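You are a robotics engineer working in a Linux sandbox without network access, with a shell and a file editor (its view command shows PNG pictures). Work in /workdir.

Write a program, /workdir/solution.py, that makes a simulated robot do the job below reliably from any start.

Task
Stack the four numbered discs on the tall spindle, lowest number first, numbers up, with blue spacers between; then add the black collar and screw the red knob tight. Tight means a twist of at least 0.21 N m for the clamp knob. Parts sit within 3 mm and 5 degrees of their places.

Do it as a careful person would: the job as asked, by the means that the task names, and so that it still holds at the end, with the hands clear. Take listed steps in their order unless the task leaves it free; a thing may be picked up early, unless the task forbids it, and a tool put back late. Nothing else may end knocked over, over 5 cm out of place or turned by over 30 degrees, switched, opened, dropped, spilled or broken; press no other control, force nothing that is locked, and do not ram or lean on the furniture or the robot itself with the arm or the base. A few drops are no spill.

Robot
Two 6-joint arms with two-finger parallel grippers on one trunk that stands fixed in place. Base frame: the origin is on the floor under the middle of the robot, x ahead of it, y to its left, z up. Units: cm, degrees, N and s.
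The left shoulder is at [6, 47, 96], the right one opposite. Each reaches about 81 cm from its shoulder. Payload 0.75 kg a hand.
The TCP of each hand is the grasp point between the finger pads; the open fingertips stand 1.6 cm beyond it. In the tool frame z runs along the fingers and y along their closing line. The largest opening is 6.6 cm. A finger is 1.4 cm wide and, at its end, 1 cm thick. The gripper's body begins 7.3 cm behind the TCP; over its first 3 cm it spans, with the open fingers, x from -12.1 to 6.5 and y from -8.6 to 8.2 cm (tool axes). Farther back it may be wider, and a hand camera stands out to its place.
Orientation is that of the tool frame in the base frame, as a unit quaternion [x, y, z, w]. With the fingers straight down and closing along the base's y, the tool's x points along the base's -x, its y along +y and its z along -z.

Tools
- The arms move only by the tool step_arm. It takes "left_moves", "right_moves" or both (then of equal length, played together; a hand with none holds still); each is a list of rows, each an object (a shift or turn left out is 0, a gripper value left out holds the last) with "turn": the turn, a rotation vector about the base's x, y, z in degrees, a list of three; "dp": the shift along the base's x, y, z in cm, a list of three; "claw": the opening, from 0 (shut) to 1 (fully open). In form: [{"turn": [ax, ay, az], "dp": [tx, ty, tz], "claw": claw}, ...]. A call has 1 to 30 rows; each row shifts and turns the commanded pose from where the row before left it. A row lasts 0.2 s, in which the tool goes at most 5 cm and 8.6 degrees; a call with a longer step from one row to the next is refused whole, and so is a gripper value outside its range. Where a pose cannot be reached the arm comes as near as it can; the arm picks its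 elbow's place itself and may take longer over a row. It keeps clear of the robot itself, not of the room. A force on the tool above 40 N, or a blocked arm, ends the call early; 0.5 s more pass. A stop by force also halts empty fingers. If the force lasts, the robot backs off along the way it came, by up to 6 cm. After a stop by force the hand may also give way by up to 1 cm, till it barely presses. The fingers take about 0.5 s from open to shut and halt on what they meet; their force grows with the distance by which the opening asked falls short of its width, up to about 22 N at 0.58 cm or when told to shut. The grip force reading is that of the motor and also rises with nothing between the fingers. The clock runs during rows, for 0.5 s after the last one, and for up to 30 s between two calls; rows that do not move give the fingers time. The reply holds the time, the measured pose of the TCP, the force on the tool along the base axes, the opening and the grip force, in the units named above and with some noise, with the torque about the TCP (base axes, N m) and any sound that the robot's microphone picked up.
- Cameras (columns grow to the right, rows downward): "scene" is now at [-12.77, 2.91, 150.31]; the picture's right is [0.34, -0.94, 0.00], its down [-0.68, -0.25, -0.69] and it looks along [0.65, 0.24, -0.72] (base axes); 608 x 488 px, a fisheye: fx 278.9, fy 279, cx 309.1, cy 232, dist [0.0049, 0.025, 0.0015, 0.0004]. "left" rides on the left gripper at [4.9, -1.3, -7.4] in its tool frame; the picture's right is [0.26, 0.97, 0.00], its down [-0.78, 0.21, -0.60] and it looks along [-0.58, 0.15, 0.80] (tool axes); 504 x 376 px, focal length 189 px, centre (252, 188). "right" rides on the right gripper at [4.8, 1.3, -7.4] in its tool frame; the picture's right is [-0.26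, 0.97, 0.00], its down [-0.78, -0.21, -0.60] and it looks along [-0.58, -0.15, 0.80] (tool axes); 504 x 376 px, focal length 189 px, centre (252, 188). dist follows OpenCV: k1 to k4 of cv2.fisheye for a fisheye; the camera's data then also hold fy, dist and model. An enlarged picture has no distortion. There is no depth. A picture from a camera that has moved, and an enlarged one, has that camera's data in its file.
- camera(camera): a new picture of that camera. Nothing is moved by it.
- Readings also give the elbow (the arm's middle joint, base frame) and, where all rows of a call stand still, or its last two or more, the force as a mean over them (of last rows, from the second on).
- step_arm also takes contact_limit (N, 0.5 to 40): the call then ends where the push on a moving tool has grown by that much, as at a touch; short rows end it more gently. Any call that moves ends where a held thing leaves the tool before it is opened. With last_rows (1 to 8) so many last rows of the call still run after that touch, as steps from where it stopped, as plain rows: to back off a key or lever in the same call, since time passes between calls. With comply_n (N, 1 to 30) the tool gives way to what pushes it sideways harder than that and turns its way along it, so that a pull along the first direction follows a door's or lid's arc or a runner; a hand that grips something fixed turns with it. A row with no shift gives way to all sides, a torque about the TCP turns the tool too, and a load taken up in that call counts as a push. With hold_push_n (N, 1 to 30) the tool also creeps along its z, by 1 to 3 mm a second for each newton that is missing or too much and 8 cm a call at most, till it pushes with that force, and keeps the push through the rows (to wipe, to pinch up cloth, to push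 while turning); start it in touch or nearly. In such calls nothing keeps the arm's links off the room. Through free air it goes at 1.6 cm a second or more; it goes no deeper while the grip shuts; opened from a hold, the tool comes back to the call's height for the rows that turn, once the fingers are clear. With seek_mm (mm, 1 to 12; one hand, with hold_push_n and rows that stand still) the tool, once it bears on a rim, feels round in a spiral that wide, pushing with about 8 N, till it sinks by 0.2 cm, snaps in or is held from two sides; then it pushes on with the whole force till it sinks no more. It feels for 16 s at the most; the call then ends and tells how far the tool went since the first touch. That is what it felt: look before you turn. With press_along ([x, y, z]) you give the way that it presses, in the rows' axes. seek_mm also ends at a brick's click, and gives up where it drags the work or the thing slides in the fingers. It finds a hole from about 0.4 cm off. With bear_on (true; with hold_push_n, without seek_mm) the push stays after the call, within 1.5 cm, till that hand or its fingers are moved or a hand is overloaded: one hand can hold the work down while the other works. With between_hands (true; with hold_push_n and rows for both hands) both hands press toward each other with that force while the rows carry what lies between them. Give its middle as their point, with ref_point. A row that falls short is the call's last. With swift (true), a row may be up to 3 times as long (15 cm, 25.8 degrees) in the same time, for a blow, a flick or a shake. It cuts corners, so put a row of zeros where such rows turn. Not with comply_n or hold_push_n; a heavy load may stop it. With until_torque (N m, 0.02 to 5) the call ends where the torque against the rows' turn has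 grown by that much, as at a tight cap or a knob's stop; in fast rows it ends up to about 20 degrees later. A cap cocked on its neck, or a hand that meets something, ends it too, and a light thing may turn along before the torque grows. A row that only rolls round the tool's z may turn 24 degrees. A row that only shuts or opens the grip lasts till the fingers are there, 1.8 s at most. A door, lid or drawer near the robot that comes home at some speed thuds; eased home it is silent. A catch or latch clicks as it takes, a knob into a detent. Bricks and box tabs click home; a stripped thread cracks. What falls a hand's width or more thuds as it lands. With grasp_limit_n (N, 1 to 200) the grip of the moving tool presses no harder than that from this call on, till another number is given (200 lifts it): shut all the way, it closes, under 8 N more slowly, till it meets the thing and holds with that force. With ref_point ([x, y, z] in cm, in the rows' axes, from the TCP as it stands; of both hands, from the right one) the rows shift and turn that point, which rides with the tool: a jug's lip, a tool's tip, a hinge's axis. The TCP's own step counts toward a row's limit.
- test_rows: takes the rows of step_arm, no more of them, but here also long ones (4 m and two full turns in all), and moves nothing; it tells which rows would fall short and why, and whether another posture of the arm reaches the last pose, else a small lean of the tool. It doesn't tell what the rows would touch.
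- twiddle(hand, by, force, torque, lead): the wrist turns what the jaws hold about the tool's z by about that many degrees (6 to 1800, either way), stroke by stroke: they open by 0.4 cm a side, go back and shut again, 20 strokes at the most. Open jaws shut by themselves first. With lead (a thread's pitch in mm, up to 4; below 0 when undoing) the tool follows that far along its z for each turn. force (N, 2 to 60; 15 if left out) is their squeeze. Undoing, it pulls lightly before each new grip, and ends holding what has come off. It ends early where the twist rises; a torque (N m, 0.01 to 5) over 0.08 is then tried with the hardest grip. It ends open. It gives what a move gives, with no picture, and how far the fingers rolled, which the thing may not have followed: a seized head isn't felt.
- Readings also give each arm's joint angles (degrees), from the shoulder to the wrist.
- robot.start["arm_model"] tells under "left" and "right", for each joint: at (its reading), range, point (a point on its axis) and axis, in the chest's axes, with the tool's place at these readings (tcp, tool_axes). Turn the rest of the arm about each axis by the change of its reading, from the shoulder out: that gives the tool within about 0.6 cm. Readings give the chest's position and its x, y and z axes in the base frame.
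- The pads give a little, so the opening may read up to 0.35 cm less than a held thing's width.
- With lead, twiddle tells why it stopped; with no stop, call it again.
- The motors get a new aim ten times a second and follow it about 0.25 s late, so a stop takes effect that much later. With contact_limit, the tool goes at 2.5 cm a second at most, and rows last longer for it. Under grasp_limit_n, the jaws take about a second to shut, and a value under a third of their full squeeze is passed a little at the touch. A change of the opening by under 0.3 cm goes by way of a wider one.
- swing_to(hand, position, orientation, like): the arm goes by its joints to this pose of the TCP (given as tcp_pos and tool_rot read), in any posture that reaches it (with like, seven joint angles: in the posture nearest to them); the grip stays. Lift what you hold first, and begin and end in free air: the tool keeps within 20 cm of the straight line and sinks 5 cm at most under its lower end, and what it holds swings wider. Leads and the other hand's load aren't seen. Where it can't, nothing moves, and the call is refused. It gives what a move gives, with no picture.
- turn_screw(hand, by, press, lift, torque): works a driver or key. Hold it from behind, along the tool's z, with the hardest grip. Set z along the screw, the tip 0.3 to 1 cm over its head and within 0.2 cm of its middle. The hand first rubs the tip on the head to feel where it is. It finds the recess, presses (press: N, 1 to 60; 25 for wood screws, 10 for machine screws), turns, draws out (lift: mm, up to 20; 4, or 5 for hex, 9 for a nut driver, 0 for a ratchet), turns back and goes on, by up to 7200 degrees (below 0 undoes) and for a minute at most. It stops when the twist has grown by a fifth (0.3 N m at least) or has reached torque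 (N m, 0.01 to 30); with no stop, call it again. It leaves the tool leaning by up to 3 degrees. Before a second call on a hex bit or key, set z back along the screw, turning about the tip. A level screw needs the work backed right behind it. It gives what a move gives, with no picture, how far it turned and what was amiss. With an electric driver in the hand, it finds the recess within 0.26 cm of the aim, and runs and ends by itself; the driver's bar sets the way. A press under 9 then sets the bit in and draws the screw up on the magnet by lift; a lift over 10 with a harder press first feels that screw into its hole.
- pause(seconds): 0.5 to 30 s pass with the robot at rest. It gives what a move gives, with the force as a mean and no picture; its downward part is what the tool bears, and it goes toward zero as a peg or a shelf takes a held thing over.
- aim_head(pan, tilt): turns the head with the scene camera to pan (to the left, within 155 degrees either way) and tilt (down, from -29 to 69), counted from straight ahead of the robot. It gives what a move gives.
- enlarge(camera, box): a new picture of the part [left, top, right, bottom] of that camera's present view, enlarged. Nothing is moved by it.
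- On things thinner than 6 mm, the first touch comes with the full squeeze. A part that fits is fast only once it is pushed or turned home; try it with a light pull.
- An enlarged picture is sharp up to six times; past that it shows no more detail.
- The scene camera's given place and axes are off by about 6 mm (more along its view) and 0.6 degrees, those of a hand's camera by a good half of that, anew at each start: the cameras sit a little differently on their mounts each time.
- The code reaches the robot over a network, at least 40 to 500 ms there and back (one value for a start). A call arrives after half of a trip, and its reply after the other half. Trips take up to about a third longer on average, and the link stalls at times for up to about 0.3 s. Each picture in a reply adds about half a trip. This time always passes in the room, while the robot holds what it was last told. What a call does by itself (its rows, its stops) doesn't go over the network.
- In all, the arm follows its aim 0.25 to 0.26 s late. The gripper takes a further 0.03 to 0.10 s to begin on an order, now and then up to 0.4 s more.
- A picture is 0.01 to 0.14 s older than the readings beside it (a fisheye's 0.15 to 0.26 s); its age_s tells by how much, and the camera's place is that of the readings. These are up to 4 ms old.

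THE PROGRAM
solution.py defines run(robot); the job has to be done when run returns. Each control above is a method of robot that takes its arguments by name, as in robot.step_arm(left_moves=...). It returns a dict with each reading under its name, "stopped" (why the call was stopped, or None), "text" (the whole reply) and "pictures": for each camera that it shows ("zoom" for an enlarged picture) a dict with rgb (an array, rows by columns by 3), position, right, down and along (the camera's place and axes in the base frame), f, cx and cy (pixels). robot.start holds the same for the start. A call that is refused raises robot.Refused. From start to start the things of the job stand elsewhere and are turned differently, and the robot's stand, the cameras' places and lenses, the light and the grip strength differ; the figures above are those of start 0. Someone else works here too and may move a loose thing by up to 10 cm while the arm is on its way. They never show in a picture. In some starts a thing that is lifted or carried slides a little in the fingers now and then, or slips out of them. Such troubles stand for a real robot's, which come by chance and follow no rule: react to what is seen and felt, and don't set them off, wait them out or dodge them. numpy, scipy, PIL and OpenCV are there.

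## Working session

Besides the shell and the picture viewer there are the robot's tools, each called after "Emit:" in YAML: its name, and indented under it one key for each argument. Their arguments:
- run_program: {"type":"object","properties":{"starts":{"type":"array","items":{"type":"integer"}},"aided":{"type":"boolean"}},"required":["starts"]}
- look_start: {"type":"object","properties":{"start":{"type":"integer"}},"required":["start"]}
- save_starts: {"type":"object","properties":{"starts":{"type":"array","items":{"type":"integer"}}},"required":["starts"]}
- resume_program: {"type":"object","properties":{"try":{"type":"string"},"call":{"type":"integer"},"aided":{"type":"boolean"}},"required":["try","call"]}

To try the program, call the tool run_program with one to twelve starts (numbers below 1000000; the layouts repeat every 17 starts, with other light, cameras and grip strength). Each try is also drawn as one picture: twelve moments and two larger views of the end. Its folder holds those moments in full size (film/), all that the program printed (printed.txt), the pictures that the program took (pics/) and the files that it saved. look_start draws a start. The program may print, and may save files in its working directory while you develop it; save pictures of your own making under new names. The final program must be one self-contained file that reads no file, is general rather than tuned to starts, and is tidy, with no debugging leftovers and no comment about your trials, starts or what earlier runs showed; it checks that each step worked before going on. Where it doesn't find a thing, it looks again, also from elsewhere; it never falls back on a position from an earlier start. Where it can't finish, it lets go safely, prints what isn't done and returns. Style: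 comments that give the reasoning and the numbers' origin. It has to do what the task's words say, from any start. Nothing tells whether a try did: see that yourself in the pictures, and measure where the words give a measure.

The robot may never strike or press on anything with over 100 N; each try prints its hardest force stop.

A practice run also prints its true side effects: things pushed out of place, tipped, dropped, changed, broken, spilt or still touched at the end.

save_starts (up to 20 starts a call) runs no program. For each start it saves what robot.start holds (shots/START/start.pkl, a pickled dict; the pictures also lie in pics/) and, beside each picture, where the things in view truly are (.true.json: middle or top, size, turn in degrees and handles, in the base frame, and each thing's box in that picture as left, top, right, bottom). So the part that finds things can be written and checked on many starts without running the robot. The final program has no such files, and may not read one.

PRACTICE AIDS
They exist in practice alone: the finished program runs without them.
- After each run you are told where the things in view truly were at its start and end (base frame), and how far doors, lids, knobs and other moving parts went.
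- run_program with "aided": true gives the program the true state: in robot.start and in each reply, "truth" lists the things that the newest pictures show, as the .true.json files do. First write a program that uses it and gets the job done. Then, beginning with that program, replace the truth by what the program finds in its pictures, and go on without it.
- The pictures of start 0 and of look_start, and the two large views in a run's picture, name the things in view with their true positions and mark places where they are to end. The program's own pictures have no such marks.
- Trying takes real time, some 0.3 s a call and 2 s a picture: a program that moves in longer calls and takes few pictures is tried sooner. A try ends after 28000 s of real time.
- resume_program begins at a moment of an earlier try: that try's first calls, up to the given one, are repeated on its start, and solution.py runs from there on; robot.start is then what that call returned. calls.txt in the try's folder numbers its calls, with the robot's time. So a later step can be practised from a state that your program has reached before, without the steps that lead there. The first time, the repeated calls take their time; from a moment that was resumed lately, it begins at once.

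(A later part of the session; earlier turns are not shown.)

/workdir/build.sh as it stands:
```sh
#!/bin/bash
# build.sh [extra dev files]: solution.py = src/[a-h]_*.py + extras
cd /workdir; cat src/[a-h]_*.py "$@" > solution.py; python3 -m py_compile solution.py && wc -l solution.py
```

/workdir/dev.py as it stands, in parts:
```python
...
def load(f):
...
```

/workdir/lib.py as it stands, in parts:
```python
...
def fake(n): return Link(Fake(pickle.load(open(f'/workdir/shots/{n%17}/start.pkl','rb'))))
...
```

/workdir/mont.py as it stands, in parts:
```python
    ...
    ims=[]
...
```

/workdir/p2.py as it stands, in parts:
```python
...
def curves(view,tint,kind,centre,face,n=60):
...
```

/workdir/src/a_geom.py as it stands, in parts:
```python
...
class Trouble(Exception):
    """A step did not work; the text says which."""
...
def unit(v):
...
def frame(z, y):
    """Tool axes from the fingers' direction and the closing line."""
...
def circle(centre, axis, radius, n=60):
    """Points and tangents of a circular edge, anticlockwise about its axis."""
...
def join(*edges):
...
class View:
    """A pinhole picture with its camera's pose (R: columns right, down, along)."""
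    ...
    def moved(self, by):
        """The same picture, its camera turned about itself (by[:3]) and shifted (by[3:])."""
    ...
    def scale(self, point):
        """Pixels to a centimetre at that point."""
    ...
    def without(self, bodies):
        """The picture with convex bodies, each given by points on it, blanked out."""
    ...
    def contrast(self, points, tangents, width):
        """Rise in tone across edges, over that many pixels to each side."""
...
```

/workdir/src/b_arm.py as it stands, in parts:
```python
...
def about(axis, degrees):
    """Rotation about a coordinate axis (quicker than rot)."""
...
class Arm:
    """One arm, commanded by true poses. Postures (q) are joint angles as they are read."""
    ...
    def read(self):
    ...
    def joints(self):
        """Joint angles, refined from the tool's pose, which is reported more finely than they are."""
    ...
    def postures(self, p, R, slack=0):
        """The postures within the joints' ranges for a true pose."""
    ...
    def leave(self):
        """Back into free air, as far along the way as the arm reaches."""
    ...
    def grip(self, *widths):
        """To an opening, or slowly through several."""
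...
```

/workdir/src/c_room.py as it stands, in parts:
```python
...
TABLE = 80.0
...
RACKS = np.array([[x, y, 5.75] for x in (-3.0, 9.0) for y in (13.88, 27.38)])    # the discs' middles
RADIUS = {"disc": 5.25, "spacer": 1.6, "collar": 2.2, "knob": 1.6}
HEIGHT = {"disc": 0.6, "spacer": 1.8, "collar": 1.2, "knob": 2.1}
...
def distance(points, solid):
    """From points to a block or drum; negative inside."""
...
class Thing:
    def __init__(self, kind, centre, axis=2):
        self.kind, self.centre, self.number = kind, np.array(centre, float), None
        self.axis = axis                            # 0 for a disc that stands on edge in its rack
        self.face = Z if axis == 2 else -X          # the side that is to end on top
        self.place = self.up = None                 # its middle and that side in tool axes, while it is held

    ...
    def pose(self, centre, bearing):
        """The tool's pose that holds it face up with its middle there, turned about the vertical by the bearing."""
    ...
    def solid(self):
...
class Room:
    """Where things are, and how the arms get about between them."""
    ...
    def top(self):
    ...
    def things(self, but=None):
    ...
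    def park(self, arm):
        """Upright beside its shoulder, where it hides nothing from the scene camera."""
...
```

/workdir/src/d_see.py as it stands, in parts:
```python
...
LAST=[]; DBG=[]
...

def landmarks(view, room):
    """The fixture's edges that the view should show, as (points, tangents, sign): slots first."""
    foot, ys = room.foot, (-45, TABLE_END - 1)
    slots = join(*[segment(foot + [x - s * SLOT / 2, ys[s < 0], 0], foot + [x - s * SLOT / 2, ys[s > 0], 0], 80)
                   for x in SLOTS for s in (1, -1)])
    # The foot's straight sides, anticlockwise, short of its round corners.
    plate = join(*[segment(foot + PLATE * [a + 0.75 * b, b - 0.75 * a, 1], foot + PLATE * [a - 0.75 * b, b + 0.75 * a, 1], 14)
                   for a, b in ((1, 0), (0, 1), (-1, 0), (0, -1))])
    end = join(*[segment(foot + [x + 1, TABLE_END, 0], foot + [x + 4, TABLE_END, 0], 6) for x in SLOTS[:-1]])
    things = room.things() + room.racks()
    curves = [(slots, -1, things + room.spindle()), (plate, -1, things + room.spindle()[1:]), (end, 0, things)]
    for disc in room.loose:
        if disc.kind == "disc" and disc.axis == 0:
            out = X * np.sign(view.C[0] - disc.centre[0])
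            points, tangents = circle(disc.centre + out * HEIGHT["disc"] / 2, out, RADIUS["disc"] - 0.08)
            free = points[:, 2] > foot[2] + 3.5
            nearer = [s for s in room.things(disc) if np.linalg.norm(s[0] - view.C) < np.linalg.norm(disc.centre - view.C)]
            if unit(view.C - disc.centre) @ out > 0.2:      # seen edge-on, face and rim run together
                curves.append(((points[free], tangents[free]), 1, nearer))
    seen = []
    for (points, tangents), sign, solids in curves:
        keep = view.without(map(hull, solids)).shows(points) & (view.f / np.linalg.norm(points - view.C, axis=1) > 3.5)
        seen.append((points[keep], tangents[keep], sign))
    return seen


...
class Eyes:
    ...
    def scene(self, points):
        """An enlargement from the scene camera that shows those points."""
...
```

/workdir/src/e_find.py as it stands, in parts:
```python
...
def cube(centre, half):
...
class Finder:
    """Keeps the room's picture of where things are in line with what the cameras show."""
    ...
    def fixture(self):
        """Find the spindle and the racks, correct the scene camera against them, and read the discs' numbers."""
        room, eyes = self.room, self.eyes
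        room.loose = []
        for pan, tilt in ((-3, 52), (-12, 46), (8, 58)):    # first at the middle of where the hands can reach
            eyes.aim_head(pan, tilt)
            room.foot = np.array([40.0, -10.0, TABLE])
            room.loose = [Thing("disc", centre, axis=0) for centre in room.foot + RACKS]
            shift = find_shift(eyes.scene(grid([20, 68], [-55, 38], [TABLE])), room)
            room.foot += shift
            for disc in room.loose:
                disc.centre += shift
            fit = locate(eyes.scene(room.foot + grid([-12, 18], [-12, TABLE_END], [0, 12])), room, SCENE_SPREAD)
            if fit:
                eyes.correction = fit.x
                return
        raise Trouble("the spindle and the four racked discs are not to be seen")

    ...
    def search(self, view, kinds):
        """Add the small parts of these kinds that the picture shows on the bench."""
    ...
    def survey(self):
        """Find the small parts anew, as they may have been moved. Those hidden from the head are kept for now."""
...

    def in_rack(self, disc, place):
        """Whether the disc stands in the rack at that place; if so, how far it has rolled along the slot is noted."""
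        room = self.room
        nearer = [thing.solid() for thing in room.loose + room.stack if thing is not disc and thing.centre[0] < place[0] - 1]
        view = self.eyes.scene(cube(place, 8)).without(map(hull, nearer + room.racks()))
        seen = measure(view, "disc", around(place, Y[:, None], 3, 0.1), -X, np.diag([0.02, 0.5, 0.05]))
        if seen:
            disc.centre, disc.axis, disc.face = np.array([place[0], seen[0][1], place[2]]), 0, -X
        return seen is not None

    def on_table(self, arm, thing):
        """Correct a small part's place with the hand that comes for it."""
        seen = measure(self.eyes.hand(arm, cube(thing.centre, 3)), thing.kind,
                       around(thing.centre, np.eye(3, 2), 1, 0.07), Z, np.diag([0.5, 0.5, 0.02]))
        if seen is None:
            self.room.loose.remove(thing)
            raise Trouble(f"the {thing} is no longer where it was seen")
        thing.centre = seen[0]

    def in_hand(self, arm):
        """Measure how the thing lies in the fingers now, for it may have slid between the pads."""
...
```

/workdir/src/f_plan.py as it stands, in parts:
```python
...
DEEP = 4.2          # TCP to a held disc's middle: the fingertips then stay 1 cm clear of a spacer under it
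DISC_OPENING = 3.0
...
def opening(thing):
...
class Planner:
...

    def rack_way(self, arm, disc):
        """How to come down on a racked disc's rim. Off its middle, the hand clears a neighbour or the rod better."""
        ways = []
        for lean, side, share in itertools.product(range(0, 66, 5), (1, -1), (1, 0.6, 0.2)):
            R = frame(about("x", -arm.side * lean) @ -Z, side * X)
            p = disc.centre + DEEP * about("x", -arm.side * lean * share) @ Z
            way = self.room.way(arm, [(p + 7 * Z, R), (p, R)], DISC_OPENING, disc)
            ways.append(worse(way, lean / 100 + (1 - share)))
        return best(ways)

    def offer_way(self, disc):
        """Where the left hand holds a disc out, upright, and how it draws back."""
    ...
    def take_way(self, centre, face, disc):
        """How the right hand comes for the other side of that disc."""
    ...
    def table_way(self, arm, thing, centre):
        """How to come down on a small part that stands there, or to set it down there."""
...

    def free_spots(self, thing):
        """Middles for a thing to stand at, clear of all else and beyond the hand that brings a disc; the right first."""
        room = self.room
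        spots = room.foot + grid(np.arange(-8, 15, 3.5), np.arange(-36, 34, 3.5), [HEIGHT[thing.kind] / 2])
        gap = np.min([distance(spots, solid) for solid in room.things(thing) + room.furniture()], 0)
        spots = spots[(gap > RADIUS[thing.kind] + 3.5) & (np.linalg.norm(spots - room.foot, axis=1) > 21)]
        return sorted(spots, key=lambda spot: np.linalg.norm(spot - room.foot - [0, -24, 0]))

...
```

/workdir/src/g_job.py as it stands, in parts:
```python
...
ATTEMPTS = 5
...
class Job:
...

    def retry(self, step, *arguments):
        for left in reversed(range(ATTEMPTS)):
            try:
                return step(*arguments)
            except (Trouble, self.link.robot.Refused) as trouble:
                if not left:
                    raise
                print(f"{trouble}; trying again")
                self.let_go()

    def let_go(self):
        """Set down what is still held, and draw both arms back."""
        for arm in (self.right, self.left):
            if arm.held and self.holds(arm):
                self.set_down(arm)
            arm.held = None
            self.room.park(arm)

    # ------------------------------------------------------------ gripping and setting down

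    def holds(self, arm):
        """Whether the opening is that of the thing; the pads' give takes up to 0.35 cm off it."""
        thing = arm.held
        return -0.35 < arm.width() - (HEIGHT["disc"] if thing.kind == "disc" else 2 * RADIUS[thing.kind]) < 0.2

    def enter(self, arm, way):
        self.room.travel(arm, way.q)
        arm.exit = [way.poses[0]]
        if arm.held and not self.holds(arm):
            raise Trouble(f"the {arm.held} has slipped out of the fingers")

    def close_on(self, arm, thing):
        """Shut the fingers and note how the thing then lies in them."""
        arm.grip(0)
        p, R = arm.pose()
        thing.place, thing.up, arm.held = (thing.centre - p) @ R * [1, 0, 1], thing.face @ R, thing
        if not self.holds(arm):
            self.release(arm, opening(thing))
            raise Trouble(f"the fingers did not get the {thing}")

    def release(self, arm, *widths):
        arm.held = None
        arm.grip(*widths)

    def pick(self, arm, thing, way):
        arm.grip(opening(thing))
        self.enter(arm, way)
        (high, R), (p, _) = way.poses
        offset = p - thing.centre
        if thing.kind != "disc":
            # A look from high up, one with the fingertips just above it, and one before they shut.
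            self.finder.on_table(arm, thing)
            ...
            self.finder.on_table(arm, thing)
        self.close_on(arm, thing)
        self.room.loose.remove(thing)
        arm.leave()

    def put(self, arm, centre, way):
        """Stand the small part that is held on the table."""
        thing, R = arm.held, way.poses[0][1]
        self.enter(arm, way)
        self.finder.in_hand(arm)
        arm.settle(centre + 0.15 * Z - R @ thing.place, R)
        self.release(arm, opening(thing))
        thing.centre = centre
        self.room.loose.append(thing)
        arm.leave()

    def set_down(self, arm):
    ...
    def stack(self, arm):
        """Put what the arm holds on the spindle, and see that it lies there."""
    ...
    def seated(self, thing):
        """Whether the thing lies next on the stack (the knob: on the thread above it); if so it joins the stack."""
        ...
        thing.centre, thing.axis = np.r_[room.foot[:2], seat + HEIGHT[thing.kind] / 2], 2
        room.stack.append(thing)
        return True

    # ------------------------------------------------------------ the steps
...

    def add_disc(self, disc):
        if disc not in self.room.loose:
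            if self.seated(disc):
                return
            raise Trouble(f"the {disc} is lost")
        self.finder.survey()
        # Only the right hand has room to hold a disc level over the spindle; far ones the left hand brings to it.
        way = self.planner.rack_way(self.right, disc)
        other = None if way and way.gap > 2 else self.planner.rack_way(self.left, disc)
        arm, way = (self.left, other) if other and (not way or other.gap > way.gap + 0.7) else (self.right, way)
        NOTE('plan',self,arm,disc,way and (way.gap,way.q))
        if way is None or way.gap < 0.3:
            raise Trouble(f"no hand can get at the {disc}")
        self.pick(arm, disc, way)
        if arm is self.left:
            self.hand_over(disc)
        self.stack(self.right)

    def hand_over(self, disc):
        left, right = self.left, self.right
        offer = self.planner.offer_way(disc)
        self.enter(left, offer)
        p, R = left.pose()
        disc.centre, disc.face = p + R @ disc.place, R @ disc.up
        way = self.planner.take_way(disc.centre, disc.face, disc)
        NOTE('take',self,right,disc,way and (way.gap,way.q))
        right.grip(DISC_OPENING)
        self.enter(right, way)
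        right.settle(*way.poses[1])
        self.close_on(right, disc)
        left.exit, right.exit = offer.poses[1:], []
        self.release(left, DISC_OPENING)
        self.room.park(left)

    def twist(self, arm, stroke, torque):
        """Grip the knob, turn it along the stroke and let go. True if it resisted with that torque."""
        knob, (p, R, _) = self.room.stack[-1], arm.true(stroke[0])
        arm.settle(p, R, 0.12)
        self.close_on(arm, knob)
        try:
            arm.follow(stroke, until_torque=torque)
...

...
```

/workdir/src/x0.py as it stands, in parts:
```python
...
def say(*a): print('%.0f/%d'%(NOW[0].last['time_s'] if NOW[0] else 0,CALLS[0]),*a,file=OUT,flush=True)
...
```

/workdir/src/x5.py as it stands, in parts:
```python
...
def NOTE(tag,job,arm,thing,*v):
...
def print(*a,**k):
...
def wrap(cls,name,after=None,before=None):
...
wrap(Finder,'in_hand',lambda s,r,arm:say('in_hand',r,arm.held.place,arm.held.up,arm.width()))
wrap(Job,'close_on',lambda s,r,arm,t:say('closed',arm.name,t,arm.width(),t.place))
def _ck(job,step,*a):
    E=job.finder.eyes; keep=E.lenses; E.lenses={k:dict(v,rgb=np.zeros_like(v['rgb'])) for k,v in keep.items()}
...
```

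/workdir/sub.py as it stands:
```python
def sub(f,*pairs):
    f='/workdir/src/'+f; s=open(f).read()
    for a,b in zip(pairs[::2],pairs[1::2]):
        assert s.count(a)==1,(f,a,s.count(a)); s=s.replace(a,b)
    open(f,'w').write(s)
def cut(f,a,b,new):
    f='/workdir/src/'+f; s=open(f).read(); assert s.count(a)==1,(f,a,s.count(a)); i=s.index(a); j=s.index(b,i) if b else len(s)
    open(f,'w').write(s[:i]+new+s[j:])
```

View /workdir/pics/m.png

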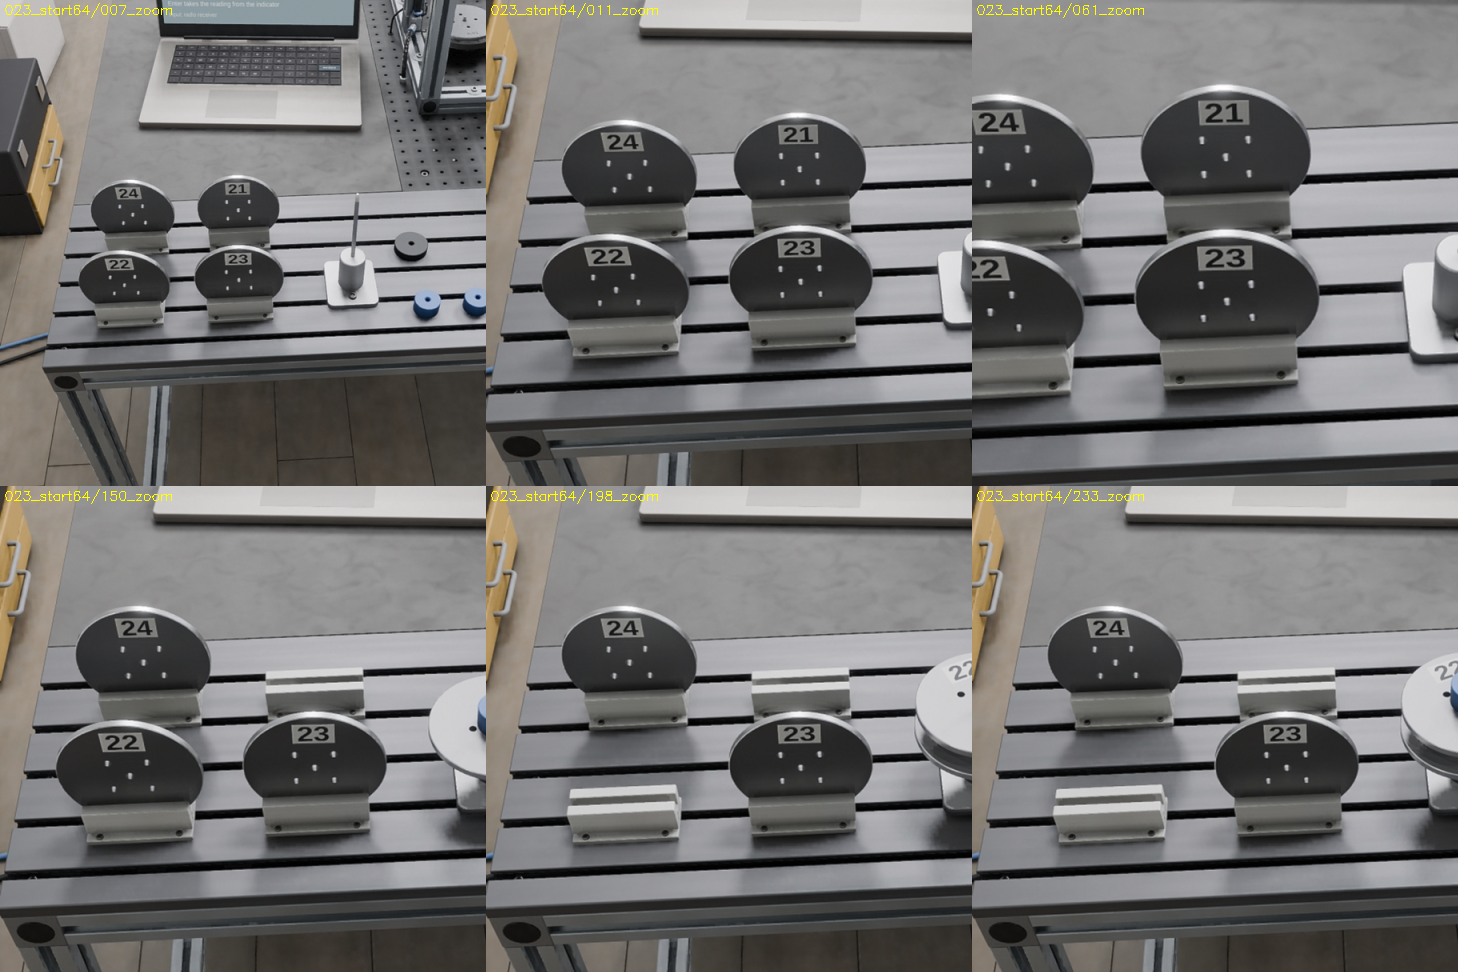

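```bash
cd /workdir && cat >> lib.py <<'E'
def pic(path):
    d=json.load(open(path[:-4]+'.json')); d['rgb']=cv2.imread(path)[:,:,::-1]; return d
def picmap(d):
    nums=[int(l.split()[0]) for l in open(d+'/calls.txt') if l.split()[-1] in('camera','enlarge')]
    return dict(zip(nums,sorted(glob.glob(d+'/pics/*.png'))[3:]))
E
cat > /tmp/e.py <<'E'
from sub import *
cut('e_find.py','    def in_rack(','    def on_table(','''    def in_rack(self, disc):
        """Whether the disc stands in its rack. It may have rolled along the slot; its place is corrected for that."""
        room = self.room
        rack = min(room.foot + RACKS, key=lambda place: np.linalg.norm(place - disc.home))
        nearer = [thing.solid() for thing in room.loose + room.stack if thing.centre[0] < rack[0] - 1 and thing is not disc]
        view = self.eyes.scene(cube(rack, 9)).without(map(hull, nearer))
        centres = rack + np.arange(-4, 4, 0.05)[:, None] * Y
        points, tangents = arc(view, rack)
        scores = np.mean([np.clip(view.contrast(points + (centres - rack)[:, None], tangents, width * view.scale(rack)),
                                  -0.3, 0.3) / 0.3 for width in (0.1, 0.2)], (0, 2))
        LAST[:]=[scores.max()]
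        if scores.max() < 0.45:
            return False
        disc.centre, disc.face = centres[scores.argmax()], -X
        return True

''')
sub('d_see.py','''            out = X * np.sign(view.C[0] - disc.centre[0])
            points, tangents = circle(disc.centre + out * HEIGHT["disc"] / 2, out, RADIUS["disc"] - 0.08)
            free = points[:, 2] > foot[2] + 3.5
''','','''            if unit(view.C - disc.centre) @ out > 0.2:      # seen edge-on, face and rim run together
                curves.append(((points[free], tangents[free]), 1, nearer))''','''            if abs(unit(view.C - disc.centre)[0]) > 0.2:    # seen edge-on, face and rim run together
                curves.append((arc(view, disc.centre), 1, nearer))''',
'def landmarks(','''def arc(view, centre):
    """The edge of a racked disc's face, which looks dark, as far as it stands out of the rack."""
    out = X * np.sign(view.C[0] - centre[0])
    points, tangents = circle(centre + out * HEIGHT["disc"] / 2, out, RADIUS["disc"] - 0.08)
    free = points[:, 2] > TABLE + 3.5
    return points[free], tangents[free]


def landmarks(''')
E
python3 /tmp/e.py 2>&1 || (cp /tmp/e.py . && python3 e.py)
cat > p11.py <<'E'
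exec(open('lib.py').read())
import re
for d in sorted(glob.glob('runs/023_*')+glob.glob('runs/019_*')):
    L=open(d+'/log.txt').read(); n=int(d.split('start')[1]); foot,corr=[np.array(x.split(),float) for x in re.search(r'foot \[(.*?)\] \[(.*?)\]',L).groups()]
    M=picmap(d); out=[]
    room=Room(fake(n)); F=Finder(room); room.foot=foot; discs=[Thing('disc',foot+RACKS[i],0) for i in(2,1,0,3)]
    for t in discs: t.home=t.centre.copy()
    for k,m in enumerate(re.finditer(r'\d+/(\d+) plan \w+ disc',L)):
        if k>3: break
        f=M[max(c for c in M if c<=int(m.group(1)))]; v=View(pic(f)).moved(corr); F.eyes.scene=lambda p:v
        room.loose=discs[k:]; s=''
        for j,disc in enumerate(discs):
            ok=F.in_rack(disc)
            if j>=k: s+=f' {disc.centre[1]-disc.home[1]:.1f}:{LAST[0]:.2f}'+('' if ok else '!!')
            else: s+=f' A{LAST[0]:.2f}'+('!!' if ok else '')
            disc.centre=disc.home
        out.append(s)
    print(n,' |'.join(out))
E
python3 p11.py
```

```text
52  -0.1:0.81 -0.1:1.00 -0.1:1.00 0.1:0.84 | A0.02 -0.1:1.00 -0.1:1.00 0.0:0.85 | A0.02 A0.08 -0.1:1.00 0.0:0.85 | A0.02 A0.04 A0.10 0.0:0.84
53  -0.1:0.84 -0.1:0.99 -0.1:1.00 0.0:0.84 | A0.02 -0.1:1.00 -0.1:1.00 0.0:0.85 | A0.02 A0.10 -0.1:1.00 0.0:0.85 | A0.02 A0.07 A0.05 0.0:0.85
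57  -0.1:0.86 -0.0:0.96 -0.1:0.97 -0.1:0.85 | A0.05 -0.0:0.96 -0.1:0.96 -0.1:0.85 | A0.05 A0.04 -0.1:0.96 -0.1:0.85 | A0.06 A0.04 A0.03 -0.1:0.85
60  0.0:0.88 -0.1:1.00 0.0:1.00 0.0:0.86 | A0.05 -0.1:1.00 0.0:1.00 0.0:0.86 | A0.05 A0.03 0.0:1.00 0.0:0.86 | A0.05 A0.03 A0.02 0.1:0.86
61  0.0:0.86 -0.1:0.98 -0.1:1.00 0.0:0.86 | A0.05 -0.1:0.98 -0.1:1.00 0.0:0.87 | A0.05 A0.04 -0.1:1.00 0.0:0.86 | A0.09 A0.00 A0.08 0.0:0.00!!
62  -0.1:0.85 -0.1:1.00 -0.1:1.00 -0.1:0.85 | A-0.00 -0.1:1.00 -0.0:1.00 -0.1:0.85 | A0.01 A0.09 -0.1:1.00 -0.1:0.85 | A0.00 A0.07 A0.09 -0.1:0.85
63  -0.1:0.82 -0.0:1.00 -0.1:1.00 -0.1:0.83 | A-0.00 -0.0:1.00 -0.1:1.00 -0.1:0.84 | A0.00 A0.08 -0.1:1.00 -0.1:0.84 | A0.01 A0.07 A0.07 -0.1:0.84
64  -0.1:0.90 -0.0:0.96 0.0:0.94 0.1:0.91 | A-0.02 -0.0:0.96 0.0:0.94 0.1:0.91 | A-0.02 A0.24 0.0:0.94 0.1:0.91
65  0.0:0.85 -0.1:1.00 -0.1:1.00 0.0:0.87 | A-0.00 -0.1:1.00 -0.1:1.00 0.0:0.88 | A-0.01 A0.10 -0.1:1.00 0.0:0.87 | A-0.00 A0.10 A0.11 0.0:0.88
66  0.1:0.89 -0.1:1.00 -0.0:1.00 0.1:0.89 | A0.01 -0.1:1.00 -0.0:1.00 0.1:0.89 | A0.01 A0.06 -0.0:1.00 0.1:0.89 | A0.01 A0.06 A0.15 0.1:0.89
67  -0.0:0.90 -0.1:0.99 -0.0:0.99 0.0:0.88 | A0.02 -0.1:0.99 0.0:0.99 0.0:0.89 | A0.02 A0.06 -0.0:0.99 0.0:0.89 | A0.02 A0.06 A0.13 0.0:0.88
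68  -0.1:0.86 -0.1:0.96 -0.0:0.98 0.0:0.85 | A0.18 -0.1:0.96 -0.0:0.98 0.0:0.85 | A0.18 A0.04 -0.0:0.98 -0.1:0.84 | A0.19 A0.04 A0.07 -0.1:0.85
71  0.0:0.87 -0.1:0.96 -0.1:0.93 0.0:0.86 | A0.02 -0.1:0.96 -0.1:0.93 0.0:0.87 | A0.01 A0.00 0.0:0.42!! 0.0:0.00!!
72  0.0:0.89 -0.1:0.92 -0.1:0.94 0.0:0.88 | A0.00 -0.1:0.92 -0.1:0.93 0.0:0.88 | A0.01 A0.00 -0.1:0.93 0.0:0.88 | A0.01 A-0.00 A0.00 0.0:0.88
73  0.0:0.91 -0.0:0.95 -0.0:0.92 0.0:0.91 | A-0.01 -0.0:0.95 -0.0:0.91 0.0:0.91 | A-0.01 A0.30 0.0:0.91 0.0:0.91 | A-0.01 A0.30 A0.15 0.0:0.91
```

```bash
cd /workdir && cat > e.py <<'E'
from sub import *
cut('e_find.py','    def in_rack(','    def on_table(','''    def in_rack(self, disc):
        """Whether the disc stands in its rack. It may have rolled along the slot; its place is corrected for that."""
        room, rack = self.room, disc.home
        nearer = [thing.solid() for thing in room.loose + room.stack if thing.centre[0] < rack[0] - 1]
        view = self.eyes.scene(cube(rack, 9)).without(map(hull, nearer))
        shifts = np.arange(-4, 4, 0.05)[:, None] * Y
        points, tangents = arc(view, rack)
        rises = [view.contrast(points + shifts[:, None], tangents, width * view.scale(rack)) for width in (0.1, 0.2)]
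        scores = np.clip(rises, -0.3, 0.3).mean((0, 2)) / 0.3      # 0.8 or more for a disc, under 0.3 for an empty rack
        if scores.max() > 0.5:
            disc.centre = rack + shifts[scores.argmax()]
        return scores.max() > 0.5

''')
sub('e_find.py','''            room.foot += shift
            for disc in room.loose:
                disc.centre += shift
''','''            room.foot += shift
            room.loose = [Thing("disc", centre, axis=0) for centre in room.foot + RACKS]
''')
sub('c_room.py','''        self.axis = axis                            # 0 for a disc that stands on edge in its rack
        self.face = Z if axis == 2 else -X          # the side that is to end on top
''','''        self.axis = axis                            # 0 for a disc that stands on edge in its rack
        self.home = self.centre.copy()              # where it was found; for a disc, its rack
''')
sub('f_plan.py','''    def rack_way(self, arm, disc):
        """How to come down on a racked disc's rim. Off its middle, the hand clears a neighbour or the rod better."""
        ways = []
        for lean, side, share in itertools.product(range(0, 66, 5), (1, -1), (1, 0.6, 0.2)):
            R = frame(about("x", -arm.side * lean) @ -Z, side * X)
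            p = disc.centre + DEEP * about("x", -arm.side * lean * share) @ Z
''','''    def rack_way(self, arm, disc, centre):
        """How to come down on the rim of a disc that is racked there, or to put the held one there."""
        ways = []
        for lean, side, share in itertools.product(range(0, 66, 5), (1, -1), (1, 0.6, 0.2)):
            R = frame(about("x", -arm.side * lean) @ -Z, side * X)
            # Pointing past the disc's middle (a share under 1), the hand clears a neighbour or the rod better.
            p = centre + (-R @ disc.place if arm.held else DEEP * about("x", -arm.side * lean * share) @ Z)
''')
cut('g_job.py','    def retry(','    # ------------------------------------------------------------ gripping','''    def retry(self, step, *arguments):
        for left in reversed(range(ATTEMPTS)):
            try:
                return step(*arguments)
            except (Trouble, self.link.robot.Refused) as trouble:
                if not left:
                    raise
                print(f"{trouble}; trying again")
                self.let_go(but="disc")     # a small part may sit askew in the fingers; a disc cannot

    def let_go(self, but=None):
        """Set down what is still held, and draw the empty hands back."""
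        for arm in (self.right, self.left):
            if arm.held and not self.holds(arm):
                self.lose(arm)
            if arm.held and arm.held.kind != but:
                self.set_down(arm)
        for arm in (self.right, self.left):
            if not arm.held:
                self.room.park(arm)

    def lose(self, arm):
        """Until a picture tells better, a thing that has slipped out is taken to be back where it came from."""
        thing, arm.held = arm.held, None
        if self.room.other(arm).held is not thing:
            thing.centre = thing.home.copy()
            self.room.loose.append(thing)

''')
sub('g_job.py','''    def close_on(self, arm, thing):
        """Shut the fingers and note how the thing then lies in them."""
        arm.grip(0)
        p, R = arm.pose()
        thing.place, thing.up, arm.held = (thing.centre - p) @ R * [1, 0, 1], thing.face @ R, thing
        if not self.holds(arm):
            self.release(arm, opening(thing))
            raise Trouble(f"the fingers did not get the {thing}")
''','''    def close_on(self, arm, thing, face=Z):
        """Shut the fingers and note how the thing then lies in them; face is the side that is to end on top."""
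        arm.grip(0)
        arm.held = thing
        if not self.holds(arm):
            self.release(arm, opening(thing))
            raise Trouble(f"the fingers did not get the {thing}")
        p, R = arm.pose()
        thing.place, thing.up = (thing.centre - p) @ R * [1, 0, 1], face @ R
''','''        self.close_on(arm, thing)
        self.room.loose.remove(thing)''','''        self.close_on(arm, thing, -X if thing.kind == "disc" else Z)
        self.room.loose.remove(thing)''',
'''        """Stand the small part that is held on the table."""
        thing, R = arm.held, way.poses[0][1]
        self.enter(arm, way)
        self.finder.in_hand(arm)
        arm.settle(centre + 0.15 * Z - R @ thing.place, R)
        self.release(arm, opening(thing))
        thing.centre = centre
''','''        """Stand what is held on the table or, if it is a disc, in a rack."""
        thing, R = arm.held, way.poses[0][1]
        self.enter(arm, way)
        if thing.kind == "disc":
            arm.settle(centre + 3 * Z - R @ thing.place, R)     # just above the slot
        else:
            self.finder.in_hand(arm)
        arm.settle(centre + 0.15 * Z - R @ thing.place, R)
        self.release(arm, opening(thing))
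        thing.centre, thing.home = centre, centre.copy()
''','''        thing = arm.held
        arm.leave()
        for centre in self.planner.free_spots(thing):
            way = self.planner.table_way(arm, thing, centre)
''','''        thing, planner = arm.held, self.planner
        arm.leave()
        for centre in planner.free_racks() if thing.kind == "disc" else planner.free_spots(thing):
            way = (planner.rack_way if thing.kind == "disc" else planner.table_way)(arm, thing, centre)
''')
cut('g_job.py','    def add_disc(','    def twist(','''    def add_disc(self, disc):
        if not self.left.held and not self.right.held:
            if not self.finder.in_rack(disc):
                if disc in self.room.loose:
                    self.room.loose.remove(disc)
                if self.seated(disc):
                    return
                raise Trouble(f"the {disc} is neither in its rack nor on the spindle")
            self.finder.survey()
            self.fetch(disc)
        if not self.right.held:
            self.hand_over(disc)
        self.stack(self.right)

    def fetch(self, disc):
        """Only the right hand has room to hold a disc level over the spindle; the left one is for those beyond it."""
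        way = self.planner.rack_way(self.right, disc, disc.centre)
        other = None if way and way.gap > 2 else self.planner.rack_way(self.left, disc, disc.centre)
        arm, way = (self.left, other) if other and (not way or other.gap > way.gap + 0.7) else (self.right, way)
        NOTE('plan',self,arm,disc,way and (way.gap,way.q))
        if way is None or way.gap < 0.3:
            raise Trouble(f"no hand can get at the {disc}")
        self.pick(arm, disc, way)

    def hand_over(self, disc):
        left, right = self.left, self.right
        offer = self.planner.offer_way(disc)
        self.enter(left, offer)
        p, R = left.pose()
        disc.centre, face = p + R @ disc.place, R @ disc.up
        way = self.planner.take_way(disc.centre, face, disc)
        NOTE('take',self,right,disc,way and (way.gap,way.q))
        right.grip(DISC_OPENING)
        self.enter(right, way)
        right.settle(*way.poses[1])
        self.close_on(right, disc, face)
        left.exit, right.exit = offer.poses[1:], []
        self.release(left, DISC_OPENING)
        self.room.park(left)

''')
sub('f_plan.py','    def free_spots(','''    def free_racks(self):
        return [rack for rack in self.room.foot + RACKS if all(distance(rack, solid) > 0 for solid in self.room.things())]

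    def free_spots(''')
sub('x5.py',"lambda s,r,arm,t:say('closed'","lambda s,r,arm,t,*a:say('closed'","def _ck(",'''wrap(Finder,'in_rack',lambda s,r,d:say('in_rack',d,r,d.centre-d.home))
_settle=Arm.settle
def settle(s,p,R,*a,**k):
    c=CALLS[0]
    try: _settle(s,p,R,*a,**k)
    finally:
        m=s.pose()[0]-p
        if np.linalg.norm(m)>.15: say('settle',s.name,CALLS[0]-c,m,'q',s.joints(),'dq',min([q-s.joints() for q in s.postures(p,R,9)] or [9],key=lambda d:np.abs(d).sum()),s.way,s.learnt.ravel())
Arm.settle=settle
def _ck(''')
E
python3 e.py; grep -n "\.face" src/*.py; ./build.sh src/x0.py src/x5.py
```

```text
1667 solution.py
```

```bash
cd /workdir && cat > e.py <<'E'
from sub import *
sub('g_job.py','''            if not self.finder.in_rack(disc):
                if disc in self.room.loose:
                    self.room.loose.remove(disc)
                if self.seated(disc):
                    return
                raise Trouble(f"the {disc} is neither in its rack nor on the spindle")
            self.finder.survey()
''','''            self.finder.survey()
            if not self.finder.in_rack(disc):
                if self.seated(disc):       # it may have slipped from the fingers once it was on the rod
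                    return
                raise Trouble(f"the {disc} is neither in its rack nor on the spindle")
''','''        room.stack.append(thing)
        return True''','''        room.stack.append(thing)
        room.loose = [other for other in room.loose if other is not thing]
        return True''','''        arm.held = None
        arm.grip(*widths)
''','''        arm.grip(*widths)
        arm.held = None
''','''    def enter(self, arm, way):
''','''    def enter(self, arm, way):
        if way is None:
            raise Trouble(f"the {arm.name} arm cannot reach that far")
''','''        thing, R = arm.held, way.poses[0][1]
        self.enter(arm, way)
        if thing.kind == "disc":
''','''        self.enter(arm, way)
        thing, R = arm.held, way.poses[0][1]
        if thing.kind == "disc":
''','''        thing, arm.held = arm.held, None
        if self.room.other(arm).held is not thing:
''','''        thing, arm.held = arm.held, None
        if thing not in self.room.loose + self.room.stack + [self.room.other(arm).held]:
''')
E
python3 e.py; ./build.sh src/x0.py src/x5.py
```

```text
1668 solution.py
```

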